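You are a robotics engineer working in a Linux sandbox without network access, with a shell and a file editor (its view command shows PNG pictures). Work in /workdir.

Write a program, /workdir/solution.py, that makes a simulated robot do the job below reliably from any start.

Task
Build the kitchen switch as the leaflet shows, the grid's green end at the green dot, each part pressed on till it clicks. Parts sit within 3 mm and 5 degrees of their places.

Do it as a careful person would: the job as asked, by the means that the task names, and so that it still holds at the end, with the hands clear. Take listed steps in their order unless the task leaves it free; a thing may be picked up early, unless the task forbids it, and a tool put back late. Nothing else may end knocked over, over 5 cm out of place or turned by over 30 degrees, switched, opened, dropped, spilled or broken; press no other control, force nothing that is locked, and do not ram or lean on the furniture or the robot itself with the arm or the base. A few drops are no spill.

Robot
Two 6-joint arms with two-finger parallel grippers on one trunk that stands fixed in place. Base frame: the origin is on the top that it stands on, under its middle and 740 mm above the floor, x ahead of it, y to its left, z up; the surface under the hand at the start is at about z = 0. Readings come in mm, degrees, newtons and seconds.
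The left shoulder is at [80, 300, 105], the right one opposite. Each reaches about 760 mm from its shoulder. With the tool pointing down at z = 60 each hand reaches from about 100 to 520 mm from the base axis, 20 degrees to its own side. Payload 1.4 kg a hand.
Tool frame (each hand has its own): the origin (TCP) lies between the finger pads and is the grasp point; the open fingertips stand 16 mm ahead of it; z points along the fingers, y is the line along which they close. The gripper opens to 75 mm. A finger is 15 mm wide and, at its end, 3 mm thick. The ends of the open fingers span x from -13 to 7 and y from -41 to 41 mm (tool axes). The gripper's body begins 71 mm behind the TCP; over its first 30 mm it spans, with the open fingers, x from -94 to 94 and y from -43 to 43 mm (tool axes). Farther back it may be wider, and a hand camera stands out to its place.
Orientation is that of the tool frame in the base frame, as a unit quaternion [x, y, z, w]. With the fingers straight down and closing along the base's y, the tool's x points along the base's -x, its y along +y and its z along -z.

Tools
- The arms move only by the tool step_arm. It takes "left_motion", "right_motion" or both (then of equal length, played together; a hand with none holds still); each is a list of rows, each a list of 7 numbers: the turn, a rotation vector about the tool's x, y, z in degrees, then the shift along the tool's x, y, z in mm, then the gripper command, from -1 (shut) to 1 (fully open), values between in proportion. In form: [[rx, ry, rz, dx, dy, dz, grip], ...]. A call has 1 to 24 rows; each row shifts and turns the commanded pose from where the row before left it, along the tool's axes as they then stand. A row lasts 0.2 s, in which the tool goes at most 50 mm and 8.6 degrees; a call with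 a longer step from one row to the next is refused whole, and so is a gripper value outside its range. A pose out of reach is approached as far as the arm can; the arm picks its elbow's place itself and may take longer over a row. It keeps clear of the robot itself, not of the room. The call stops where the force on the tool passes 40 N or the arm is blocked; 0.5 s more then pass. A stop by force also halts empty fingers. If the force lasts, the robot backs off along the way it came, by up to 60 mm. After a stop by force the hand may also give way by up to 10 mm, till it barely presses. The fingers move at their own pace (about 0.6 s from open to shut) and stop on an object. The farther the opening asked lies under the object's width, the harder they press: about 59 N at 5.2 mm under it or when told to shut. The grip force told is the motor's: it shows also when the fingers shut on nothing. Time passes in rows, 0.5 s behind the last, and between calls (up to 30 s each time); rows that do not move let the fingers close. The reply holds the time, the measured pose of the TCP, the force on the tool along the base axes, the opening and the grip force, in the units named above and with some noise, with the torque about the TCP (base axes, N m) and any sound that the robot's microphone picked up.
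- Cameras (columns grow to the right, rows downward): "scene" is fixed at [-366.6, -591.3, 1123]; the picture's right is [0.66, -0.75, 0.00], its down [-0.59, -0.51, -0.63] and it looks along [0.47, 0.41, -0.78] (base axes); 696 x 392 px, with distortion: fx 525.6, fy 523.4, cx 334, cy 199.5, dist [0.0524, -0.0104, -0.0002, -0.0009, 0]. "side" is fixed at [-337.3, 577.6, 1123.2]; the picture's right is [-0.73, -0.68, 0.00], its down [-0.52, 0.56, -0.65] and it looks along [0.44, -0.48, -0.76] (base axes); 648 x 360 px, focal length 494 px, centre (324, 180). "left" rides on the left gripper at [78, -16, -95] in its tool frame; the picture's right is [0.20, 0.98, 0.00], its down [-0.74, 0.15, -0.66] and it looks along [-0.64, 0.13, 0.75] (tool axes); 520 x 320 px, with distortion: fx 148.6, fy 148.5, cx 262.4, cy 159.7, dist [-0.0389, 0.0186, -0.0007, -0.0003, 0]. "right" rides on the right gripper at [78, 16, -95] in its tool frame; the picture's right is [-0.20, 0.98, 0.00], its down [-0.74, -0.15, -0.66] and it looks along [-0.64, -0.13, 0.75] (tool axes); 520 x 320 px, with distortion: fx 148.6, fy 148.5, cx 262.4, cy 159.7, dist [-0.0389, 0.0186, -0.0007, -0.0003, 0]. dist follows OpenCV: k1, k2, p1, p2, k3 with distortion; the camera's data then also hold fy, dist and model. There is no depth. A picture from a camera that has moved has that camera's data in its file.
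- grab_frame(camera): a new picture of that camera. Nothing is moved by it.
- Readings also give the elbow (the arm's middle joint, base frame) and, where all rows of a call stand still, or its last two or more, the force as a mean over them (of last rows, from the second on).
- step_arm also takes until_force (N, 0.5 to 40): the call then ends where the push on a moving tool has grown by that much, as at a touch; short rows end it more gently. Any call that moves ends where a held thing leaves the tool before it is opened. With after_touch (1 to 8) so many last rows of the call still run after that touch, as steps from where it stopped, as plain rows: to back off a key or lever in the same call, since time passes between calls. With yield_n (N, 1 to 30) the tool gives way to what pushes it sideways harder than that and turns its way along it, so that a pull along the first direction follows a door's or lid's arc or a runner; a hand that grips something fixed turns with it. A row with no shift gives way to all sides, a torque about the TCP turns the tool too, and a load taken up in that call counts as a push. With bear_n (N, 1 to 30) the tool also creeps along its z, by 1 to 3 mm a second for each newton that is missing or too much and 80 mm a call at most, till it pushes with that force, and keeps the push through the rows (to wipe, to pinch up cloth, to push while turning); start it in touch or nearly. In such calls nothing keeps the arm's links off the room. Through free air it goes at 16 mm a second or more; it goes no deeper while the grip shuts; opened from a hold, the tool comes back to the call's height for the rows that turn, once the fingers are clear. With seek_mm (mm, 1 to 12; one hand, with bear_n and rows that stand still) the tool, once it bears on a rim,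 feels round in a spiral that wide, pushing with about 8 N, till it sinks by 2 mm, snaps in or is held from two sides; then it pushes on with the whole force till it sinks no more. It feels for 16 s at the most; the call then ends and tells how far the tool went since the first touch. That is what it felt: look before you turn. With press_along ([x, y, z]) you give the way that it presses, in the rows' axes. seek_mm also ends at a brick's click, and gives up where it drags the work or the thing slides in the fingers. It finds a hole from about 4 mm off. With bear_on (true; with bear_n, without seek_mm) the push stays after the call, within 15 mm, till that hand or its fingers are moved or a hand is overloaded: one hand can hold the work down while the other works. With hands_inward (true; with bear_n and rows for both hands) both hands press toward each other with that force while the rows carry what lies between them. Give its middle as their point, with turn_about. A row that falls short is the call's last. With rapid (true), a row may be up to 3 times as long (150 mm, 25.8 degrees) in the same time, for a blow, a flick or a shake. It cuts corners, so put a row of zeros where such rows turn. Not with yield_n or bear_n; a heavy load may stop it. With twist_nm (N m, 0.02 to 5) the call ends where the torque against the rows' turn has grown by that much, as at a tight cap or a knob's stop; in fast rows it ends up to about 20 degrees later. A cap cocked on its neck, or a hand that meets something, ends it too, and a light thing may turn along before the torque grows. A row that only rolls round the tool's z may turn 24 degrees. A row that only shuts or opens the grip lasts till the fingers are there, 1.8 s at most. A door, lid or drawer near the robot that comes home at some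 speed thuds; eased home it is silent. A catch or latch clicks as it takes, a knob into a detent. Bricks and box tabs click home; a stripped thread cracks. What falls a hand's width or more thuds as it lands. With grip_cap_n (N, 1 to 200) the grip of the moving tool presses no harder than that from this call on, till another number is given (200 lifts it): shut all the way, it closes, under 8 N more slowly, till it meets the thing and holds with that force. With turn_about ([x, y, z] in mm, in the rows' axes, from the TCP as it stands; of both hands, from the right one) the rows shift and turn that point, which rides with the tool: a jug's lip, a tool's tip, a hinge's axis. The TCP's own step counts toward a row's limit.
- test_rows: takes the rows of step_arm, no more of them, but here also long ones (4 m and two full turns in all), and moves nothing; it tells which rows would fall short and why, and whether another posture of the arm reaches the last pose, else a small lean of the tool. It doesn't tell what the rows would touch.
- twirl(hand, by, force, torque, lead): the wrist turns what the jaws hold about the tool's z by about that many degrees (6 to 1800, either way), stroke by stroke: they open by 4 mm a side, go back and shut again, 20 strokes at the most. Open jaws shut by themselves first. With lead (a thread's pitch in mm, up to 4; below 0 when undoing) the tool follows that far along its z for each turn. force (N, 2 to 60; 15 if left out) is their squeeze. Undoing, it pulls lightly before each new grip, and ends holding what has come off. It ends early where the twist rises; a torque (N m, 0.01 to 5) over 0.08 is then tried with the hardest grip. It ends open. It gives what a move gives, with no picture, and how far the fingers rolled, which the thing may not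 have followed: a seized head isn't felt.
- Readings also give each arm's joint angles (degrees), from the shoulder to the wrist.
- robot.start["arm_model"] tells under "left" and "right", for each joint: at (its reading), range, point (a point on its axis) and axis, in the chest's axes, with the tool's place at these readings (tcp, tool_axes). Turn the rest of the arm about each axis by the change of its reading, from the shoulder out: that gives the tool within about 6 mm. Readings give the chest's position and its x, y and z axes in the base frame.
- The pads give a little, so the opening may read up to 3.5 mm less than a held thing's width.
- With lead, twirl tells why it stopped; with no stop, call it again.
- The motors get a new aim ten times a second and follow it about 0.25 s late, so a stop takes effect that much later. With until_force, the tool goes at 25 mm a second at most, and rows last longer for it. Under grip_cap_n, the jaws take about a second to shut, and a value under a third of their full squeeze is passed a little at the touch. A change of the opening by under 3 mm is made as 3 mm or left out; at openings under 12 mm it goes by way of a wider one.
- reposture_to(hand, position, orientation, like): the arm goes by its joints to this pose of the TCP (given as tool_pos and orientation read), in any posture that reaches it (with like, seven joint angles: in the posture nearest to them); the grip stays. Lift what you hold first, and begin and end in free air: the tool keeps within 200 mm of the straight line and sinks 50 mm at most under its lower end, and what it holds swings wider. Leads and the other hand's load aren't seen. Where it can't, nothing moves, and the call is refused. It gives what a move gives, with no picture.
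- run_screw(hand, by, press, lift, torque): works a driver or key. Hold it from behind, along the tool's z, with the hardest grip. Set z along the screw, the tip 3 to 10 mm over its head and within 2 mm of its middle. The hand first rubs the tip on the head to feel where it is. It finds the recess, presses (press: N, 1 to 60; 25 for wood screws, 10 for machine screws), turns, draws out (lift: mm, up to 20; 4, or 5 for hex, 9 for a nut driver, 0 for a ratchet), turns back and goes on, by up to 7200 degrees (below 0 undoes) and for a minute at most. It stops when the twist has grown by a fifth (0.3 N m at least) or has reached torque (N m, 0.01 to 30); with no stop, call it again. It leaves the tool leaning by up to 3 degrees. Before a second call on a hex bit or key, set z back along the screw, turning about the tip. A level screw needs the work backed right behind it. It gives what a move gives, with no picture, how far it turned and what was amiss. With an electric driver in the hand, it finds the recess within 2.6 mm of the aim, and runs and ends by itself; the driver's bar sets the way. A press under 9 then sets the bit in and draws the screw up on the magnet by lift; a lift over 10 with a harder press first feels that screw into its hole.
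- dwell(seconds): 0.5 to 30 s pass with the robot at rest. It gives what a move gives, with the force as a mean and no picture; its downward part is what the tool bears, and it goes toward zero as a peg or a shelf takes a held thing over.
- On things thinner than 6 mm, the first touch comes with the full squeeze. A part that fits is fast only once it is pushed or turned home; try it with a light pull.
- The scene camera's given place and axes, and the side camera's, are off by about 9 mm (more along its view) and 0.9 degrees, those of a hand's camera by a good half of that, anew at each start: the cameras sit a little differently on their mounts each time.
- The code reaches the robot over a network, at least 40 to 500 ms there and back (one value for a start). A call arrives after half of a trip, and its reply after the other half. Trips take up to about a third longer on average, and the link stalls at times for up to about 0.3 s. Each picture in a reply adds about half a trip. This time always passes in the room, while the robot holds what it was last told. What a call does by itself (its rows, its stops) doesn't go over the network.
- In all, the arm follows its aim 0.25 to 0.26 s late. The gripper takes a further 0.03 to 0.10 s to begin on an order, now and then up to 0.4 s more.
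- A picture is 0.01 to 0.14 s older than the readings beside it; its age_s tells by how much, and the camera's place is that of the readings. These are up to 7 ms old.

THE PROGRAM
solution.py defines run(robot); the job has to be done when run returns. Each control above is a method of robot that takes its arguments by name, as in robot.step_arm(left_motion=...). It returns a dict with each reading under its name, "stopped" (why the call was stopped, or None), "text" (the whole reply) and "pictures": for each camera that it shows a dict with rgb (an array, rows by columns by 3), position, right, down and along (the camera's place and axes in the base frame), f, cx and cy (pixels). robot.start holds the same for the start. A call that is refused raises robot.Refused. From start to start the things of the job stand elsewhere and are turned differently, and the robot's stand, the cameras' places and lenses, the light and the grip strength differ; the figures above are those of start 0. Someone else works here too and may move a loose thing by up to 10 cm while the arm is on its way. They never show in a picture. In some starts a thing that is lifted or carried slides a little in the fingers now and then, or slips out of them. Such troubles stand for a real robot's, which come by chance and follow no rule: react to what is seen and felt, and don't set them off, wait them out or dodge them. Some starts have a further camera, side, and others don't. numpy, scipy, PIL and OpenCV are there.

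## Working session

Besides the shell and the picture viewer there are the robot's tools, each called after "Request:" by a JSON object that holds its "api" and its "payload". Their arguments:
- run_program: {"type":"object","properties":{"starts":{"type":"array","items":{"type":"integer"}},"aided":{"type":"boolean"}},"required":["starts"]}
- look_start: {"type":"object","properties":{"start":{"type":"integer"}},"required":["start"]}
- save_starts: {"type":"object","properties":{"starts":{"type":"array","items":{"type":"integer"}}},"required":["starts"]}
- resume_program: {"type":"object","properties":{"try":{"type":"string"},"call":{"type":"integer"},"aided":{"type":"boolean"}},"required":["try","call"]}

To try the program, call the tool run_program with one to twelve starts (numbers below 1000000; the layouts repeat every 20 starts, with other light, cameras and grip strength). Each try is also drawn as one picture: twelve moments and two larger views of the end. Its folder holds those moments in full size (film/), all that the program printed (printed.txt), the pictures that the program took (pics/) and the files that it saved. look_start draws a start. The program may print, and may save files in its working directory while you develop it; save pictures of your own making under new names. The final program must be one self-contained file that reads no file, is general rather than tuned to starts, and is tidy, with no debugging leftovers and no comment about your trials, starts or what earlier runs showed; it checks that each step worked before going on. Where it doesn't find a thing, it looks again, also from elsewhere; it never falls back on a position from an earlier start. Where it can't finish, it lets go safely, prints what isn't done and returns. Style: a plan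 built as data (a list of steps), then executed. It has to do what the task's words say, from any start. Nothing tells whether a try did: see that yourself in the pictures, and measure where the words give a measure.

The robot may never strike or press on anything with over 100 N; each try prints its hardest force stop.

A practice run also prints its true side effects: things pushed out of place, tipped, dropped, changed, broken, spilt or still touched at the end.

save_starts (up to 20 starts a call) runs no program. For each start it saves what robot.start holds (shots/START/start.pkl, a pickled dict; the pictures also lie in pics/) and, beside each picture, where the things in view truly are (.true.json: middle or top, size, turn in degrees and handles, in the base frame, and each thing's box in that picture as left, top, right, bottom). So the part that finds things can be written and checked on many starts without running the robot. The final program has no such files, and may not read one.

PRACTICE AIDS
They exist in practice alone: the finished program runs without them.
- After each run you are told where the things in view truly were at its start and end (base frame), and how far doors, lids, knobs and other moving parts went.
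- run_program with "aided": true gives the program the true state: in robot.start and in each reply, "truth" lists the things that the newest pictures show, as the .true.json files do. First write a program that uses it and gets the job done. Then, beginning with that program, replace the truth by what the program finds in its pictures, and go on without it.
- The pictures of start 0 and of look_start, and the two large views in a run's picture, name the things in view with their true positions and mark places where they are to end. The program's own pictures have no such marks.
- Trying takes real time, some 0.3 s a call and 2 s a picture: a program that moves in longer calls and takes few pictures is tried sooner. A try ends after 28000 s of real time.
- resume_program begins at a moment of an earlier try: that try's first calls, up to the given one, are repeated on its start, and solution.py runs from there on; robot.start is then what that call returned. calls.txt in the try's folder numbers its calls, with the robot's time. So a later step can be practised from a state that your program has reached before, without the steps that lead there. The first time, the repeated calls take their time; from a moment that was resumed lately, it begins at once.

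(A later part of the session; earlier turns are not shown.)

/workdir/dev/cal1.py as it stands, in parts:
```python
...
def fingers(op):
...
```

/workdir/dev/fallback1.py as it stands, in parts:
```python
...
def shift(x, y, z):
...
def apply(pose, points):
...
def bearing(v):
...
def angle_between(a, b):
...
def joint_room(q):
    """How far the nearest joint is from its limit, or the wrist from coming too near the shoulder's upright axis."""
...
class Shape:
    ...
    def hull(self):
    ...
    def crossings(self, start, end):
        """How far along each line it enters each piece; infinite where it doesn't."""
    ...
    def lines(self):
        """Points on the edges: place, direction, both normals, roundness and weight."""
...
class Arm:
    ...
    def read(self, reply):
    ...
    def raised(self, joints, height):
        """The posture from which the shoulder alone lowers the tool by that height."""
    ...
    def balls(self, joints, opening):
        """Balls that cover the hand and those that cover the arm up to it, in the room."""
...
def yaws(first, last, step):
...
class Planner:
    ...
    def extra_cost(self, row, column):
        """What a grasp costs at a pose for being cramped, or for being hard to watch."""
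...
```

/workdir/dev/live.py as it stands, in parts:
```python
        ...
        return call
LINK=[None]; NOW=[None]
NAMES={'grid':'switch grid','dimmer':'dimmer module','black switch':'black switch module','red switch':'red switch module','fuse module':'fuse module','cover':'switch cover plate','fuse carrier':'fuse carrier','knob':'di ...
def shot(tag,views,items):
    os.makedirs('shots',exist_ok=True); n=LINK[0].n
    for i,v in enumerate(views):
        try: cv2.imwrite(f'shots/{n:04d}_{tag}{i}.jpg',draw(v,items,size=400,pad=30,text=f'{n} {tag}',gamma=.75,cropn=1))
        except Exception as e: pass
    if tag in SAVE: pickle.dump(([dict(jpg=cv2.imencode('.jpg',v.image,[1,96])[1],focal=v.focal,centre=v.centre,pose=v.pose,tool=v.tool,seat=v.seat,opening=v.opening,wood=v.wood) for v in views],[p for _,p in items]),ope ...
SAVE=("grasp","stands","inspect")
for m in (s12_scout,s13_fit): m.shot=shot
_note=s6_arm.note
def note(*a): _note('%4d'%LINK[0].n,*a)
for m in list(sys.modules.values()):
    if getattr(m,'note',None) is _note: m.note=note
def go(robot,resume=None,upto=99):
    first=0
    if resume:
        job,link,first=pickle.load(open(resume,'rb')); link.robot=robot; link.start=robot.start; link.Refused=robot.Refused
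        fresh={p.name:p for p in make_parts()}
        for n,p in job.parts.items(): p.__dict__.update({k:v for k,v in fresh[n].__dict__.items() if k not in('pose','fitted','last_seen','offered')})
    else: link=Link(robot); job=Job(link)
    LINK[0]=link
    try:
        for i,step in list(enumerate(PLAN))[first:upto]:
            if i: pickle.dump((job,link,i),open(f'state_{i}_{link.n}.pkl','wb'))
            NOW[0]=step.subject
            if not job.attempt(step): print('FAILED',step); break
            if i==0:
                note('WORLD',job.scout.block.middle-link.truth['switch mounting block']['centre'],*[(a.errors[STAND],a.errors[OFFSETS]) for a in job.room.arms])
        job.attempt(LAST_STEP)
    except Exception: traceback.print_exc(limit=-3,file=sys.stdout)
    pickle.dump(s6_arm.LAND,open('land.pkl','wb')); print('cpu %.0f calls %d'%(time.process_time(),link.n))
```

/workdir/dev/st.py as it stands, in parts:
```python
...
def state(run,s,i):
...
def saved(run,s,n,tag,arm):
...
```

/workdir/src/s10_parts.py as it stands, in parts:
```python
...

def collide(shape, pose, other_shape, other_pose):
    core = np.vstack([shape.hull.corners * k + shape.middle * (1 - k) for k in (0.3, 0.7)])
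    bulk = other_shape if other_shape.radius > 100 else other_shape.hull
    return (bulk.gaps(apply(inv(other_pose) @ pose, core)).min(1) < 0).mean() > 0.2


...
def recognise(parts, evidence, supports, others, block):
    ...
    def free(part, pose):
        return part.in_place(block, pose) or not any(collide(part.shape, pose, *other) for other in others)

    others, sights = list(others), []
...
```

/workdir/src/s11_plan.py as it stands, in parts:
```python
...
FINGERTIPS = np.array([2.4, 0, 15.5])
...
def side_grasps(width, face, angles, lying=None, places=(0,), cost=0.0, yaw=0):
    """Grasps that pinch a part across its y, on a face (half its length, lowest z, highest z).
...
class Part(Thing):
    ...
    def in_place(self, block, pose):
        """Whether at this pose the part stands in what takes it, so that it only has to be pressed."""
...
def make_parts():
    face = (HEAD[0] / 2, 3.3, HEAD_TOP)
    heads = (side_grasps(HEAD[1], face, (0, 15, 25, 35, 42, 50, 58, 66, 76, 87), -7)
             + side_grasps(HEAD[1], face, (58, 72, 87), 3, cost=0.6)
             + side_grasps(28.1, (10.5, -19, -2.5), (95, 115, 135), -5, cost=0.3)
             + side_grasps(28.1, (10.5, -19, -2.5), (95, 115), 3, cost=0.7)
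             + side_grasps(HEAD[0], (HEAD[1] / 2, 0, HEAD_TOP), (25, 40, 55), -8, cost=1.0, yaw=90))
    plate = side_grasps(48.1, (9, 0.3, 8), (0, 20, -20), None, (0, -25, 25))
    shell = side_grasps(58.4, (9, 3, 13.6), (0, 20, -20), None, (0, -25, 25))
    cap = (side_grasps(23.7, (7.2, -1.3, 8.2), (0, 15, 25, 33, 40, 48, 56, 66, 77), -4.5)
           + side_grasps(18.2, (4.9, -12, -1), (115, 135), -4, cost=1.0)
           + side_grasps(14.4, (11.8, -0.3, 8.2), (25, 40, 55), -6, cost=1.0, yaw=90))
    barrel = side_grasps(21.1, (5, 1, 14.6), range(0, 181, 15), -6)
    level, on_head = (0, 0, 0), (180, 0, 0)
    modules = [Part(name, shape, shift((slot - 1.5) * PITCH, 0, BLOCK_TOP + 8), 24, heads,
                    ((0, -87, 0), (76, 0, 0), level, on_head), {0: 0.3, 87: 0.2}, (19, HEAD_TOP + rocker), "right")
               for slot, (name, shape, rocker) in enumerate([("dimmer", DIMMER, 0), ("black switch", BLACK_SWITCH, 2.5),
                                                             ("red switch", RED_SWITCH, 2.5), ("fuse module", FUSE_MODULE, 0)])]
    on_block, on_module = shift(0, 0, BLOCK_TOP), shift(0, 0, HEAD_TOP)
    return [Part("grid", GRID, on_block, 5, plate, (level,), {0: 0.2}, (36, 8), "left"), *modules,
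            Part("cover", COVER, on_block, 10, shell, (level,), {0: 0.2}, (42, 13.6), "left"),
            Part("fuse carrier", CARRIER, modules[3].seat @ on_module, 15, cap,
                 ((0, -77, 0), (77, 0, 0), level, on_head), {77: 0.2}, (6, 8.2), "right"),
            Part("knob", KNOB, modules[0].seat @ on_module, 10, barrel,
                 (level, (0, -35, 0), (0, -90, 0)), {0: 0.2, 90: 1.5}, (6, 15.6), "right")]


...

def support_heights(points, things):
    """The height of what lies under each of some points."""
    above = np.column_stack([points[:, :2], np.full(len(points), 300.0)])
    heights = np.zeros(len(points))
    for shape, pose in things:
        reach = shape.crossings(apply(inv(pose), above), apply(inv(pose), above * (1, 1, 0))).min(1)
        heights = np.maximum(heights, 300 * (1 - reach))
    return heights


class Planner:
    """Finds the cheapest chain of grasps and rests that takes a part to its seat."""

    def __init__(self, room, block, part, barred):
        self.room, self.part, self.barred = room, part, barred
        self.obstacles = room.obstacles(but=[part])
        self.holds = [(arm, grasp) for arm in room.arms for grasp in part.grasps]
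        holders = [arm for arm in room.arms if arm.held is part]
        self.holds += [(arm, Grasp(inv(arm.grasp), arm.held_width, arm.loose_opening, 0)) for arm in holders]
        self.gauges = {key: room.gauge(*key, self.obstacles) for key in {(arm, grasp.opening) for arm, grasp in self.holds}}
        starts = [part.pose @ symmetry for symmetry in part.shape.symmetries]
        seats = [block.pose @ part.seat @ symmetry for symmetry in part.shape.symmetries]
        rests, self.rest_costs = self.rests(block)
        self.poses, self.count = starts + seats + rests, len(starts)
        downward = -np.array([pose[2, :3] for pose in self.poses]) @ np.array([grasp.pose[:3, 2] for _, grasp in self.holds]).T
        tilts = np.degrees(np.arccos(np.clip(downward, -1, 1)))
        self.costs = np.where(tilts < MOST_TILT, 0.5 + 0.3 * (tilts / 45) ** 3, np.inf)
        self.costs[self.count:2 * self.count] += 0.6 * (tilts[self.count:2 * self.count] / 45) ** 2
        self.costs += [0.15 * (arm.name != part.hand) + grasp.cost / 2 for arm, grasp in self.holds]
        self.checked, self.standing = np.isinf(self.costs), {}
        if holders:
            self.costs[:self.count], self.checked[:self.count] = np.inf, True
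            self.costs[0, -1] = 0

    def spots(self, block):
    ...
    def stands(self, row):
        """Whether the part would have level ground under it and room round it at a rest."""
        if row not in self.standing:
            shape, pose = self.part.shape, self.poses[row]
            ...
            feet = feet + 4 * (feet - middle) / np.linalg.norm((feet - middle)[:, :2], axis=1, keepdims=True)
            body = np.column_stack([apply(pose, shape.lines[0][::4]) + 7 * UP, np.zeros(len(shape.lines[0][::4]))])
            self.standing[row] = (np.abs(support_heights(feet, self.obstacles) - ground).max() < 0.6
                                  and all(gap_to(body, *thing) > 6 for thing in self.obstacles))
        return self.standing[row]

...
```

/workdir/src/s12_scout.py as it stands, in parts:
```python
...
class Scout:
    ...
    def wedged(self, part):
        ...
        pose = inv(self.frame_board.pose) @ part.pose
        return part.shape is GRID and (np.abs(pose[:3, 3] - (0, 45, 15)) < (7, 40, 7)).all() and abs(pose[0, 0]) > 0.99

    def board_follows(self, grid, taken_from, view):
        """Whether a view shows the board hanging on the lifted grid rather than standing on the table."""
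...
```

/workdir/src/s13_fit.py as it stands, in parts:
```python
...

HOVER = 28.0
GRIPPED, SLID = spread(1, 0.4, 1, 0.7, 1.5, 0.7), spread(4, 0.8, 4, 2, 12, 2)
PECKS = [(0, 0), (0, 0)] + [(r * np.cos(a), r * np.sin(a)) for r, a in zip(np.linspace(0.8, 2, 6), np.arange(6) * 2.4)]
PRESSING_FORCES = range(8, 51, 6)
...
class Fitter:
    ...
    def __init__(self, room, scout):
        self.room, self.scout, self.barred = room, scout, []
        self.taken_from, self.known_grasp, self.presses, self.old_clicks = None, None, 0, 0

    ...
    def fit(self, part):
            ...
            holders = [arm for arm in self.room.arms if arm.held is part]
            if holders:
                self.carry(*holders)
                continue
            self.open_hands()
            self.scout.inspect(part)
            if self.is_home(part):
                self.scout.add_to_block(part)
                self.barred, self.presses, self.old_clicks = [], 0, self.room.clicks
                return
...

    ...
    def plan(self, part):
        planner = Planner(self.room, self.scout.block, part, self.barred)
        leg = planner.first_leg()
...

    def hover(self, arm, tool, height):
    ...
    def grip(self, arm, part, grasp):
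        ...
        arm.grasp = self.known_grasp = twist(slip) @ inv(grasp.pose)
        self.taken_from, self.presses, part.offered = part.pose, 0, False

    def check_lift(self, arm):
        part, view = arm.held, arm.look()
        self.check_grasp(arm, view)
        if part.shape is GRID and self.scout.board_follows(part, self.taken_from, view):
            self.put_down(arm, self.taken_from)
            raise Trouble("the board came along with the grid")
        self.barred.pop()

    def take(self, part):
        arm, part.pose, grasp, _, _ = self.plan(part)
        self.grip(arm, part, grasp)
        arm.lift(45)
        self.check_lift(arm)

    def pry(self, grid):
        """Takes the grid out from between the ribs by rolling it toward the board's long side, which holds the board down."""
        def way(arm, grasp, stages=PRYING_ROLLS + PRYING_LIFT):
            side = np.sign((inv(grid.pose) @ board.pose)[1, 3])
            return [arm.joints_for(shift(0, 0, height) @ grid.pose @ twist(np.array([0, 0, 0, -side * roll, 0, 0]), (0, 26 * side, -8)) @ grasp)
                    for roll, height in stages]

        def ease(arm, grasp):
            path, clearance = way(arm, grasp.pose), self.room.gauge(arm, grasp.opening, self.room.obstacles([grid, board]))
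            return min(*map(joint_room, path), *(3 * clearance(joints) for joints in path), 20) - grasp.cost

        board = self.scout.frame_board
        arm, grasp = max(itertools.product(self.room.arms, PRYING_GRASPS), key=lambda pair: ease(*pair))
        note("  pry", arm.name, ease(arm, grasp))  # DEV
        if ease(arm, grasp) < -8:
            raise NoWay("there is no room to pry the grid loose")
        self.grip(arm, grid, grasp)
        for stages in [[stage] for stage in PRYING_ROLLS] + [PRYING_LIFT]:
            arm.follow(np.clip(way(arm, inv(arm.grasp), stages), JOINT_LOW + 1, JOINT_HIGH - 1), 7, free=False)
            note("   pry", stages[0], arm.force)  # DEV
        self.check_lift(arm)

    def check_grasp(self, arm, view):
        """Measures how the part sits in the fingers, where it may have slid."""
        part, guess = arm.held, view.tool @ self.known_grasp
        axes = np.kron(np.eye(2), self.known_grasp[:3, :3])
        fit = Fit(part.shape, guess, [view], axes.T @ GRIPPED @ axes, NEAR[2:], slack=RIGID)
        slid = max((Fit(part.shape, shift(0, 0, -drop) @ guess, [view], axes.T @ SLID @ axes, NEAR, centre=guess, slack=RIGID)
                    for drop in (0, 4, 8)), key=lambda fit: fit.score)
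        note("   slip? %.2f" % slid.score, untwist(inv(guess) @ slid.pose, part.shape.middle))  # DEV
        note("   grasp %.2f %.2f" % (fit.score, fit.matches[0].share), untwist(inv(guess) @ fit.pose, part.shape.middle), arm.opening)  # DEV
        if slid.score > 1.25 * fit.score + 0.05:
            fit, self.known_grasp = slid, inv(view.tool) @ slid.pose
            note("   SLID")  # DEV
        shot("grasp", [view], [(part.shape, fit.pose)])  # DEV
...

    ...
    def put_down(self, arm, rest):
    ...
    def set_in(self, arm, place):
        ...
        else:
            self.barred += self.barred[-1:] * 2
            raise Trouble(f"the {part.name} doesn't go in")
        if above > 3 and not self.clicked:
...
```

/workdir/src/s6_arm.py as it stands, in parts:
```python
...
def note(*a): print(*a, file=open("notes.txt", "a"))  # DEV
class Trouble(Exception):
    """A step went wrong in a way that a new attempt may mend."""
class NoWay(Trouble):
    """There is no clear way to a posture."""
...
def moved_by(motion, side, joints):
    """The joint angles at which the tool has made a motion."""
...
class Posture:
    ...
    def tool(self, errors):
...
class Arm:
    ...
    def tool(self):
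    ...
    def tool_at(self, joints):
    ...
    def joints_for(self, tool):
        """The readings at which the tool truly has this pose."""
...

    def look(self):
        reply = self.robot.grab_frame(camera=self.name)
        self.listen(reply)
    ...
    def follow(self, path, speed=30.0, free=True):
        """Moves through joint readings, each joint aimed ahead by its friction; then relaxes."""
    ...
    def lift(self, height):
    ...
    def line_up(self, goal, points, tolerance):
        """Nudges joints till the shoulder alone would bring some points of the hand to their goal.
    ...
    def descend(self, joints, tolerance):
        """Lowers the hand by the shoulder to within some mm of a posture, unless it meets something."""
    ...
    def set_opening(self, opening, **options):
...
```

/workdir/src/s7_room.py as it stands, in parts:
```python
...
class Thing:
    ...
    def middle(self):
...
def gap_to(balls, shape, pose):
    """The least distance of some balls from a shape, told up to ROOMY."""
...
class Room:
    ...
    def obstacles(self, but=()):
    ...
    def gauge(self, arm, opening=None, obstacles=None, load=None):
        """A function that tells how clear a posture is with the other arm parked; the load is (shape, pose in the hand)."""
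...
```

View /workdir/v/a.png

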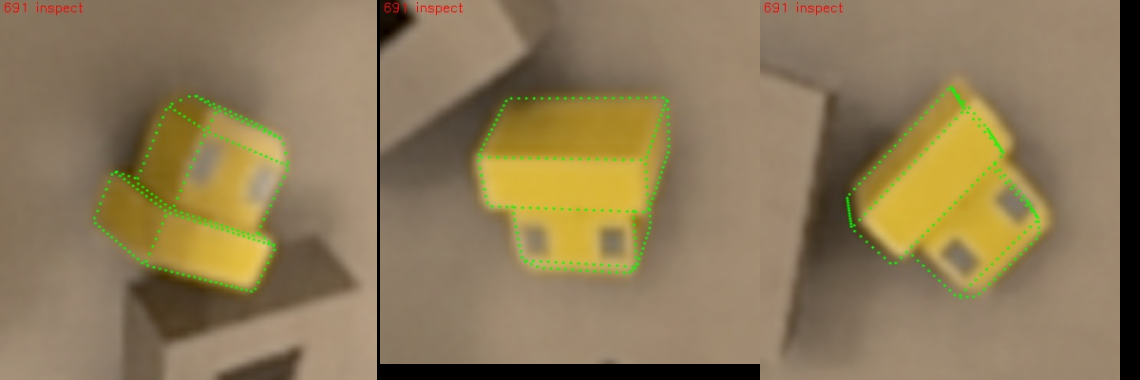

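```bash
cd /workdir; cat > dev/ed.py <<'E'
def sub(f,a,b,n=1):
    p='/workdir/'+(f if '/' in f else 'src/'+f); s=open(p).read(); assert s.count(a)==n,(f,a,s.count(a)); open(p,'w').write(s.replace(a,b))
E
grep -n "joint_room" src/*.py | cut -c1-170; cat src/s9_survey.py
```

```text
src/s11_plan.py:187:        if joint_room(joints) + grace < 5:
src/s11_plan.py:189:        if at_seat and joint_room(arm.joints_for(shift(0, 0, 0.7 * self.part.entry) @ tool)) + grace < 4:
src/s11_plan.py:199:        return (0.6 * ramp(gap, 5, 0) + 0.3 * ramp(joint_room(joints), 10, 5) + (0.1 + 0.6 * at_seat) * ramp(sight, 50, 90)
src/s13_fit.py:80:        if joint_room(goal) < 1:
src/s13_fit.py:153:            return min(*map(joint_room, path), *(3 * clearance(joints) for joints in path), 20) - grasp.cost
src/s13_fit.py:223:        if joint_room(goal) < 1:
src/s13_fit.py:246:            if min(map(joint_room, line)) > 1:
src/s13_fit.py:267:            if joint_room(joints) < 3:
src/s13_fit.py:270:            return min(joint_room(joints), 15) + min(clearance, 10) + 2 * (not arm.parked)
src/s1_geo.py:142:def joint_room(q):
src/s7_room.py:67:            if joint_room(joints) < 2:
src/s7_room.py:147:            if joint_room(joints) > 4 and clearance(joints) >= margin:
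from s8_calib import *  # DEV


# --------------------------------------------------------------------------------- survey

LOOSE = spread(15, 15, 15, 4, 4, 4)
STANDING = spread(15, 15, 0.5, 0.2, 0.2, 3)
BOARDS = {"left": FRAME_BOARD, "right": MODULE_BOARD}


def yaws(first, last, step):
    return [turn(0, 0, yaw) for yaw in np.arange(first, last, step)]


def stood(pose):
    """The nearest pose that stands flat on the table."""
    return shift(*pose[:2, 3], 0) @ turn(0, 0, bearing(pose[:, 0]))


def fixed_view(picture):
    pose = shift(*picture["position"])
    left, _, right = np.linalg.svd(np.column_stack([picture["right"], picture["down"], picture["along"]]))
    pose[:3, :3] = left @ right
    return View(picture, pose)


class Survey:
    """Finds what stands fast on the table and calibrates the arms on it."""

    def __init__(self, robot, room):
        self.robot, self.room, self.calibration = robot, room, Calibration(room.arms)
        self.block, self.boards, self.overviews = Thing("block", BLOCK), {}, {}

    def fixed_views(self):
        names = [name for name in self.robot.start["pictures"] if name not in SIDES]
        return [fixed_view(self.robot.grab_frame(camera=name)["pictures"][name]) for name in names]

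    def scan(self, arm, ahead):
        """Looks down along the arm's half of the table."""
        spots = [shift(ahead, y * arm.side, 140) for y in (400, 250, 100)]
        tools = [spot @ turn(0, 0, bearing(spot[:3, 3] - shoulder(arm.side)) / 2) @ DOWNWARD for spot in spots]
        views = self.room.tour(arm, [arm.joints_for(tool) for tool in tools])
        self.room.park(arm)
        return views

    def find_block(self):
        """The block is where two views agree that it is."""
        self.fixed = self.fixed_views()
        sightings, pending = [], list(self.fixed)
        for ahead, arm in itertools.product((290, 230, 330), self.room.arms):
            pending += self.scan(arm, ahead)[:0:-1]
            while pending:
                view = pending.pop(0)
                for score, pose in Evidence([view], (60, -300), (520, 300), 3).search(BLOCK, yaws(0, 360, 6), 3):
                    fit = Fit(BLOCK, pose, [view], LOOSE, WIDE if isinstance(view, HandView) else NEAR)
                    if fit.score > 0.25 and score > 0.35:
                        sightings.append((score + fit.score, view, stood(fit.pose)))
                for _, first, pose in sorted(sightings, key=lambda sighting: -sighting[0])[:2]:
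                    if any(other is not first and BLOCK.mismatch(pose, place) < 50 for _, other, place in sightings):
                        self.block.pose = pose
                        self.calibration.add_mark(self.block)
                        self.room.things.append(self.block)
                        return
        raise Trouble("the block wasn't found")

    def calibrate(self, arm):
        """Views the block from all round, with the fingers at two openings."""
        calibration = self.calibration
        postures = self.room.viewpoints(arm, self.block.middle + 22 * UP, (160, 250), 12, 34)
        wide = self.room.tour(arm, postures[:-3])
        arm.set_opening(40)
        narrow = self.room.tour(arm, postures[-3:])
        arm.set_opening(FULL_OPENING)
        if len(wide) < 5 or not narrow or calibration.learn(wide + narrow, self.block) < 0.6 or not calibration.sight_fingers(wide):
            calibration.forget(arm)
            raise Trouble(f"the {arm.name} arm's views of the block don't agree")
        calibration.sight_fingers(narrow)
        calibration.solve()

    def overview(self, arm, middle):
        return self.room.tour(arm, self.room.viewpoints(arm, middle, (190, 230), 9, 12, 85))

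    def find_board(self, arm):
        """Finds the arm's board, which also calibrates the arm where the parts lie."""
        views, others = self.overview(arm, np.array([310.0, 290 * arm.side, 15])), [(BLOCK, self.block.pose)]
        shape, middle = BOARDS[arm.name], np.array([330, 300 * arm.side])
        found = Evidence(views, middle - 270, middle + 270, 3).search(shape, yaws(-135, -44, 3), 3)
        fit = max((Fit(shape, pose, views, STANDING, NEAR, others, slack=VIEW_SLACK / 25) for _, pose in found),
                  key=lambda fit: fit.score)
        if fit.score < 0.12:
            raise Trouble(f"the {arm.name} board wasn't found")
        board = self.boards[arm] = Thing("board", shape, stood(fit.pose))
        self.room.things.append(board)
        self.calibration.add_mark(board, 3)
        self.calibration.learn(views, board, others)
        self.calibration.learn(views, self.block)
        arm.wood = np.median(np.vstack([seen_colours(view, shape, board.pose, others)[0] for view in views]), axis=0)
        for view in views:
            view.place()
        self.overviews[arm] = views
        self.room.park(arm)
        note("board", fit.score)  # DEV

    def find_leaflet(self):
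        """Seen roughly by a fixed camera, then fitted in the hands' views."""
        guesses = [pose for view in self.fixed
                   for _, pose in Evidence([view], (330, -560), (800, 560), 5).search(LEAFLET, yaws(-120, -59, 3), 2)]
        views = sorted(self.calibration.views, key=lambda view: -Match(view, LEAFLET, guesses[0], 3).share)[:8]
        guesses += [guess @ shift(x, y, 0) for guess in guesses for x, y in ((20, 0), (-20, 0), (0, 15), (0, -15))]
        fit = max((Fit(LEAFLET, guess, views, STANDING, WIDE[:-1], slack=VIEW_SLACK / 4) for guess in guesses),
                  key=lambda fit: fit.score)
        note("leaflet", fit.score)  # DEV
        if fit.score < 0.15:
            self.fixed = self.fixed_views()
            raise Trouble("the leaflet wasn't found")
        self.room.things.append(Thing("leaflet", LEAFLET, stood(fit.pose)))
```

```bash
cd /workdir; for s in 6 13 18; do dev/n 028 $s 0 300 | grep -E "pry|SHORT|TROUBLE|board st" | cut -c1-150; echo; done
```

```text
 144 pry left 6.281609188307959
 155 pry (0, -5) [-2. 1.4 0.6]
 156 pry (3, -5) [0.7 -0.4 0.7]
 157 pry (6, -5) [1.7 -0.3 2.3]
 158 pry (9, -5) [1.5 -1. 2.3]
 159 pry (12, -5) [-0.2 -0.2 -0.9]
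 160 pry (15, -5) [-2. 1.4 4.3]
 161 pry (18, -5) [-0.9 1.3 4.7]
 162 pry (22, -5) [-2.1 -0.5 5.2]
 163 pry (28, -5) [-0.5 -0.2 1.7]
 164 pry (36, -5) [-0.5 -0.2 0.7]
 166 pry (36, 12) [-0.4 -0.8 -0.4]
 167 board stands 0.40 hangs 0.02
 196 board stands 0.27 hangs 0.09

 137 pry left 5.393698262139804
 148 pry (0, -5) [-1.5 -0.1 0.6]
 149 pry (3, -5) [2.5 -0.2 2.4]
 150 pry (6, -5) [2.8 -0.5 5.]
 151 pry (9, -5) [0.1 -0.7 0.6]
 152 pry (12, -5) [0.9 -0.6 -0.8]
 153 pry (15, -5) [-0.6 -0.2 5.]
 154 pry (18, -5) [-1.2 -0.2 4.7]
 155 pry (22, -5) [-0.5 0.2 4.3]
 156 pry (28, -5) [-1. -0.7 1.5]
 157 pry (36, -5) [-0.1 0. -0.3]
 159 pry (36, 12) [0.2 0.1 -0.6]
 160 board stands 0.23 hangs 0.07
 189 board stands 0.26 hangs 0.48
 195 TROUBLE the board came along with the grid
 216 board stands 0.37 hangs 0.39

 150 board stands 0.21 hangs 0.06
```

```bash
cd /workdir; python3 - <<'E'
import sys; sys.path[:0]=['dev']
from ed import sub
import re
# leeway
sub('s6_arm.py','''    def look(self):
''','''    def leeway(self, joints):
        """How far a posture is from the limits, which hold for the joints as they are told."""
        return min(joint_room(moved_by(inv(self.base), self.side, joints)), joint_room(joints) + 2)

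    def look(self):
''')
sub('s7_room.py','if joint_room(joints) < 2:','if arm.leeway(joints) < 2:')
sub('s7_room.py','if joint_room(joints) > 4 and','if arm.leeway(joints) > 4 and')
for f in ('s11_plan.py','s13_fit.py'):
    p='src/'+f; s=open(p).read(); open(p,'w').write(s.replace('joint_room','arm.leeway'))
# pry
sub('s13_fit.py','''            arm.follow(np.clip(way(arm, inv(arm.grasp), stages), JOINT_LOW + 1, JOINT_HIGH - 1), 7, free=False)
            note("   pry", stages[0], arm.force)  # DEV
        self.check_lift(arm)
''','''            path = [joints for joints in way(arm, inv(arm.grasp), stages) if arm.leeway(joints) > 1.5]
            if path:
                arm.follow(path, 7, free=False)
            note("   pry", stages[0], arm.force)  # DEV
        view = arm.look()
        self.check_grasp(arm, view)
        if self.scout.board_follows(grid, self.taken_from, view):
            self.put_down(arm, self.taken_from)
            raise Trouble("the board came along with the grid")
        self.barred.pop()
''')
sub('s13_fit.py','''    def check_lift(self, arm):
        part, view = arm.held, arm.look()
        self.check_grasp(arm, view)
        if part.shape is GRID and self.scout.board_follows(part, self.taken_from, view):
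            self.put_down(arm, self.taken_from)
            raise Trouble("the board came along with the grid")
        self.barred.pop()

    def take(self, part):
        arm, part.pose, grasp, _, _ = self.plan(part)
        self.grip(arm, part, grasp)
        arm.lift(45)
        self.check_lift(arm)
''','''    def take(self, part):
        try:
            arm, part.pose, grasp, _, _ = self.plan(part)
        except NoWay:
            self.shove(part)
            return
        self.grip(arm, part, grasp)
        arm.lift(45)
        self.check_grasp(arm, arm.look())
        self.barred.pop()

    def shove(self, part):
        """Pushes a part that can't be taken where it lies toward open ground, with the shut fingers."""
        def stroke(arm, heading, roll):
            behind = ((corners - foot) @ heading[:3, 0]).min() - 9
            return [arm.joints_for(shift(*foot) @ heading @ shift(behind + x, 0, 4) @ roll @ DOWNWARD @ shift(*-FINGERTIPS))
                    for x in np.linspace(0, SHOVE + 5, 5)]

        def ease(arm, heading, roll):
            path, way = stroke(arm, heading, roll), heading[:, 0] * SHOVE
            if min(self.room.gauge(arm, 0)(path[0]), *map(self.room.gauge(arm, 0, others), path)) < 1.5:
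                return -np.inf
            gaps = [gap_to(body + way * share, *thing) for share in (0.3, 0.6, 1) for thing in others]
            fall = foot[2] - support_heights(corners + way[:3], others).min()
            return 2 * min(gaps) + min(gaps[-len(others):]) - 2 * fall + 0.2 * min(map(arm.leeway, path))

        corners, others = apply(part.pose, part.shape.hull.corners), self.room.obstacles([part])
        foot, body = np.r_[part.middle[:2], corners[:, 2].min()], lifted_outline(part.shape, part.pose)
        best = max(itertools.product(self.room.arms, yaws(0, 360, 20), yaws(90, 271, 90)), key=lambda option: ease(*option))
        if ease(*best) == -np.inf:
            raise NoWay(f"there is no way to take the {part.name}")
        arm, path = best[0], stroke(*best)
        note("  shove", arm.name, bearing(best[1][:, 0]), ease(*best))  # DEV
        self.hover(arm, arm.tool_at(path[0]), 40)
        arm.set_opening(0)
        arm.descend(arm.line_up(path[0], [FINGERTIPS], 1.0), 1.0)
        arm.follow(path[1:], 6, free=False)
        arm.follow([path[-2]], 6, free=False)
        arm.lift(45)
        part.pose = shift(*best[1][:3, 0] * SHOVE) @ part.pose
''')
sub('s13_fit.py','HOVER = 28.0\n','HOVER, SHOVE = 28.0, 30.0\n')
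sub('s13_fit.py','''for r, a in zip(np.linspace(0.8, 2, 6), np.arange(6) * 2.4)]''','''for r, a in zip(np.linspace(0.9, 1.5, 4), np.arange(4) * 2.4)]''')
# regrasp after failed pecks
sub('s13_fit.py','''self.taken_from, self.known_grasp, self.presses, self.old_clicks = None, None, 0, 0''','''self.taken_from, self.known_grasp, self.sound_grasp = None, None, True
        self.presses = self.old_clicks = 0''')
sub('s13_fit.py','Planner(self.room, self.scout.block, part, self.barred)','Planner(self.room, self.scout.block, part, self.barred, self.sound_grasp)')
sub('s13_fit.py','self.taken_from, self.presses, part.offered = part.pose, 0, False','self.taken_from, self.sound_grasp, self.presses, part.offered = part.pose, True, 0, False')
sub('s13_fit.py','''            self.barred += self.barred[-1:] * 2
            raise Trouble(f"the {part.name} doesn't go in")''','''            self.sound_grasp = False
            raise Trouble(f"the {part.name} doesn't go in")''')
sub('s11_plan.py','''    """Finds the cheapest chain of grasps and rests that takes a part to its seat."""

    def __init__(self, room, block, part, barred):''','''    """Finds the cheapest chain of grasps and rests that takes a part to its seat; a held part's grasp may be unsound for that."""

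    def __init__(self, room, block, part, barred, sound):''')
sub('s11_plan.py','''        self.checked, self.standing = np.isinf(self.costs), {}
        if holders:
            self.costs[:self.count], self.checked[:self.count] = np.inf, True
            self.costs[0, -1] = 0
''','''        if holders:
            self.costs[:self.count] = np.inf
            self.costs[self.count:2 * self.count, -1] += 0 if sound else np.inf
        self.checked, self.standing = np.isinf(self.costs), {}
        if holders:
            self.costs[0, -1] = 0
''')
sub('s11_plan.py','''            body = np.column_stack([apply(pose, shape.lines[0][::4]) + 7 * UP, np.zeros(len(shape.lines[0][::4]))])
''','')
sub('s11_plan.py','gap_to(body, *thing) > 6','gap_to(lifted_outline(shape, pose), *thing) > 6')
a='''def support_heights(points, things):
    """The height of what lies under each of some points."""
    above = np.column_stack([points[:, :2], np.full(len(points), 300.0)])
    heights = np.zeros(len(points))
    for shape, pose in things:
        reach = shape.crossings(apply(inv(pose), above), apply(inv(pose), above * (1, 1, 0))).min(1)
        heights = np.maximum(heights, 300 * (1 - reach))
    return heights
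'''
sub('s11_plan.py',a,'''def lifted_outline(shape, pose):
    """A shape's edges as balls without size, a little above the ground."""
    return np.pad(apply(pose, shape.lines[0][::4]) + 7 * UP, ((0, 0), (0, 1)))
''')
sub('s10_parts.py','def collide(',a+'\n\ndef collide(')
sub('s10_parts.py','''        return part.in_place(block, pose) or not any(collide(part.shape, pose, *other) for other in others)
''','''        corners = apply(pose, part.shape.hull.corners)
        afloat = corners[:, 2].min() > 30 and corners[:, 2].min() > support_heights(corners, others).max() + 30
        return part.in_place(block, pose) or not (afloat or any(collide(part.shape, pose, *other) for other in others))
''')
sub('s11_plan.py','side_grasps(18.2, (4.9, -12, -1), (115, 135), -4, cost=1.0)','side_grasps(18.2, (4.9, -12, -1), (91, 103, 115, 135), -4, cost=1.0)')
sub('s12_scout.py','< (7, 40, 7)).all() and abs(pose[0, 0]) > 0.99','< (12, 40, 7)).all() and abs(pose[0, 0]) > 0.985')
# harness: truth per shot
sub('dev/live.py','''[p for _,p in items]),open(f'shots/{n:04d}_{tag}.pkl','wb'))''','''[p for _,p in items]),open(f'shots/{n:04d}_{tag}.pkl','wb'))
    t=LINK[0].truth.get(NAMES.get(NOW[0]))
    if tag=='grasp' and t:
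        c=np.array(t.get('centre',t.get('top'))); e=apply(items[0][1],items[0][0].middle); R=views[0].tool[:3,:3]
        note('   true-est(tool)',(c-e)@R,'in tool',apply(inv(views[0].tool),c),'down',-R[2])
        pickle.dump((NOW[0],t,JOB[0].fitter.known_before),open(f'shots/{n:04d}_truth.pk','wb'))''')
sub('dev/live.py','LINK=[None];','JOB=[None]; LINK=[None];')
sub('dev/live.py','    LINK[0]=link\n    try','    LINK[0]=link; JOB[0]=job\n    try')
sub('s13_fit.py','''        axes = np.kron(np.eye(2), self.known_grasp[:3, :3])
''','''        self.known_before = self.known_grasp  # DEV
        axes = np.kron(np.eye(2), self.known_grasp[:3, :3])
''')
E
cat > dev/t29.py <<'E'
from st import *
job,link=state('028',5,7)
print(link.truth['fuse carrier'])
f=job.fitter; f.sound_grasp=True
fresh={p.name:p for p in make_parts()}
part=job.parts['fuse carrier']; part.grasps=fresh['fuse carrier'].grasps
V,P=saved('028',5,691,'inspect',job.room.arms[1]); part.pose=P[0]
import time; t=time.time()
try: print(f.plan(part)); 
except Exception as e: print(e)
print(time.time()-t)
class Stop(Exception): pass
def hov(arm,tool,h): print(arm.name,tool,part.middle); raise Stop
f.hover=hov; t=time.time()
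try: f.shove(part)
except Stop: pass
print(time.time()-t)
E
cd dev; rm -f notes.txt; python3 t29.py; cat notes.txt
```

```text
{'name': 'fuse carrier', 'centre': [369.0, -197.0, 16.0], 'size': [15.0, 24.0, 23.0], 'yaw': 61.0, 'tilt': 77, 'foot_top_z': [6.0, 26.0]}
there is no way to take the fuse carrier
14.683046102523804
right [[   0.34   -0.94   -0.    344.35]
 [  -0.94   -0.34   -0.   -204.2 ]
 [   0.      0.     -1.     29.3 ]
 [   0.      0.      0.      1.  ]] [ 370.07 -197.38   16.37]
0.6289048194885254
 595   shove right 20.0 27.981298703565002
```

```bash
cd /workdir/dev; cat > t30.py <<'E'
from st import *
job,link=state('028',5,7)
fresh={p.name:p for p in make_parts()}
part=job.parts['fuse carrier']; part.grasps=fresh['fuse carrier'].grasps
V,P=saved('028',5,691,'inspect',job.room.arms[1]); part.pose=P[0]
pl=Planner(job.room,job.scout.block,part,[],True)
print(inv(job.scout.boards[job.room.arms[1]].pose)@part.pose)
for c,(arm,g) in enumerate(pl.holds):
    if arm.name=='left' or g.opening-g.width>11: continue
    for r in range(2):
        if np.isfinite(pl.costs[r,c]):
            tool=pl.poses[r]@g.pose; q=arm.joints_for(tool)
            hand,_,_=arm.balls(q,g.opening)
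            print(r,g.width,'%.0f'%angle_between(g.pose[:3,2],-UP),'tilt %.0f'%angle_between(tool[:3,2],-UP),'lee %.0f'%arm.leeway(q),['%.1f'%pl.gauges[arm,g.opening](arm.raised(q,h)) for h in (0,12,30)],'%.2f'%pl.extra_cost(r,c), 'tipz %.1f'%apply(tool,FINGERTIPS)[2])
E
python3 t30.py
```

```text
[[-0.17 -0.49  0.85 20.47]
 [ 0.11 -0.87 -0.48 38.03]
 [ 0.98  0.01  0.2  17.04]
 [ 0.    0.    0.    1.  ]]
0 23.7 15 tilt 63 lee 25 ['-26.4', '-17.1', '-2.9'] inf tipz 14.1
0 23.7 15 tilt 63 lee 2 ['-99.0', '-99.0', '-99.0'] inf tipz 19.1
0 23.7 25 tilt 53 lee 32 ['-4.6', '2.1', '12.8'] inf tipz 16.7
0 23.7 33 tilt 45 lee 38 ['-5.1', '1.5', '19.1'] inf tipz 16.9
0 23.7 40 tilt 38 lee 42 ['-4.5', '0.6', '19.3'] inf tipz 16.6
0 23.7 40 tilt 38 lee 3 ['-5.5', '3.0', '19.2'] inf tipz 20.9
0 23.7 48 tilt 30 lee 48 ['-3.8', '0.5', '19.0'] inf tipz 16.2
0 23.7 48 tilt 30 lee 1 ['-99.0', '-99.0', '-99.0'] inf tipz 18.6
0 23.7 56 tilt 22 lee 50 ['-4.2', '1.1', '18.3'] inf tipz 16.4
0 23.7 56 tilt 22 lee -2 ['-99.0', '-99.0', '-99.0'] inf tipz 18.1
0 23.7 66 tilt 12 lee 42 ['-4.9', '1.5', '18.0'] inf tipz 16.4
0 23.7 66 tilt 12 lee -6 ['-99.0', '-99.0', '-99.0'] inf tipz 16.7
0 23.7 77 tilt 1 lee 32 ['-5.5', '4.6', '20.8'] inf tipz 18.7
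0 23.7 77 tilt 1 lee -11 ['-99.0', '-99.0', '-99.0'] inf tipz 15.2
0 18.2 91 tilt 13 lee 19 ['0.7', '12.6', '17.2'] inf tipz 12.4
0 18.2 91 tilt 13 lee -20 ['-99.0', '-99.0', '-99.0'] inf tipz 13.5
0 18.2 103 tilt 25 lee 6 ['0.7', '12.6', '19.4'] 0.64 tipz 13.9
0 18.2 103 tilt 25 lee -26 ['-99.0', '-99.0', '-99.0'] inf tipz 11.4
0 18.2 115 tilt 37 lee -8 ['-99.0', '-99.0', '-99.0'] inf tipz 15.3
0 18.2 115 tilt 37 lee -32 ['-99.0', '-99.0', '-99.0'] inf tipz 12.4
0 18.2 135 tilt 57 lee -39 ['-99.0', '-99.0', '-99.0'] inf tipz 17.4
0 18.2 135 tilt 57 lee -42 ['-99.0', '-99.0', '-99.0'] inf tipz 13.9
```

```bash
cd /workdir; python3 - <<'E'
import sys; sys.path[:0]=['dev']
from ed import sub
sub('s11_plan.py','(91, 103, 115, 135)','(115, 135)')
E
cat dev/devsol.py; cp dev/devsol.py solution.py
```

```text
import sys;sys.path[:0]=['/workdir/dev']
import live
def run(robot): live.go(robot)
```

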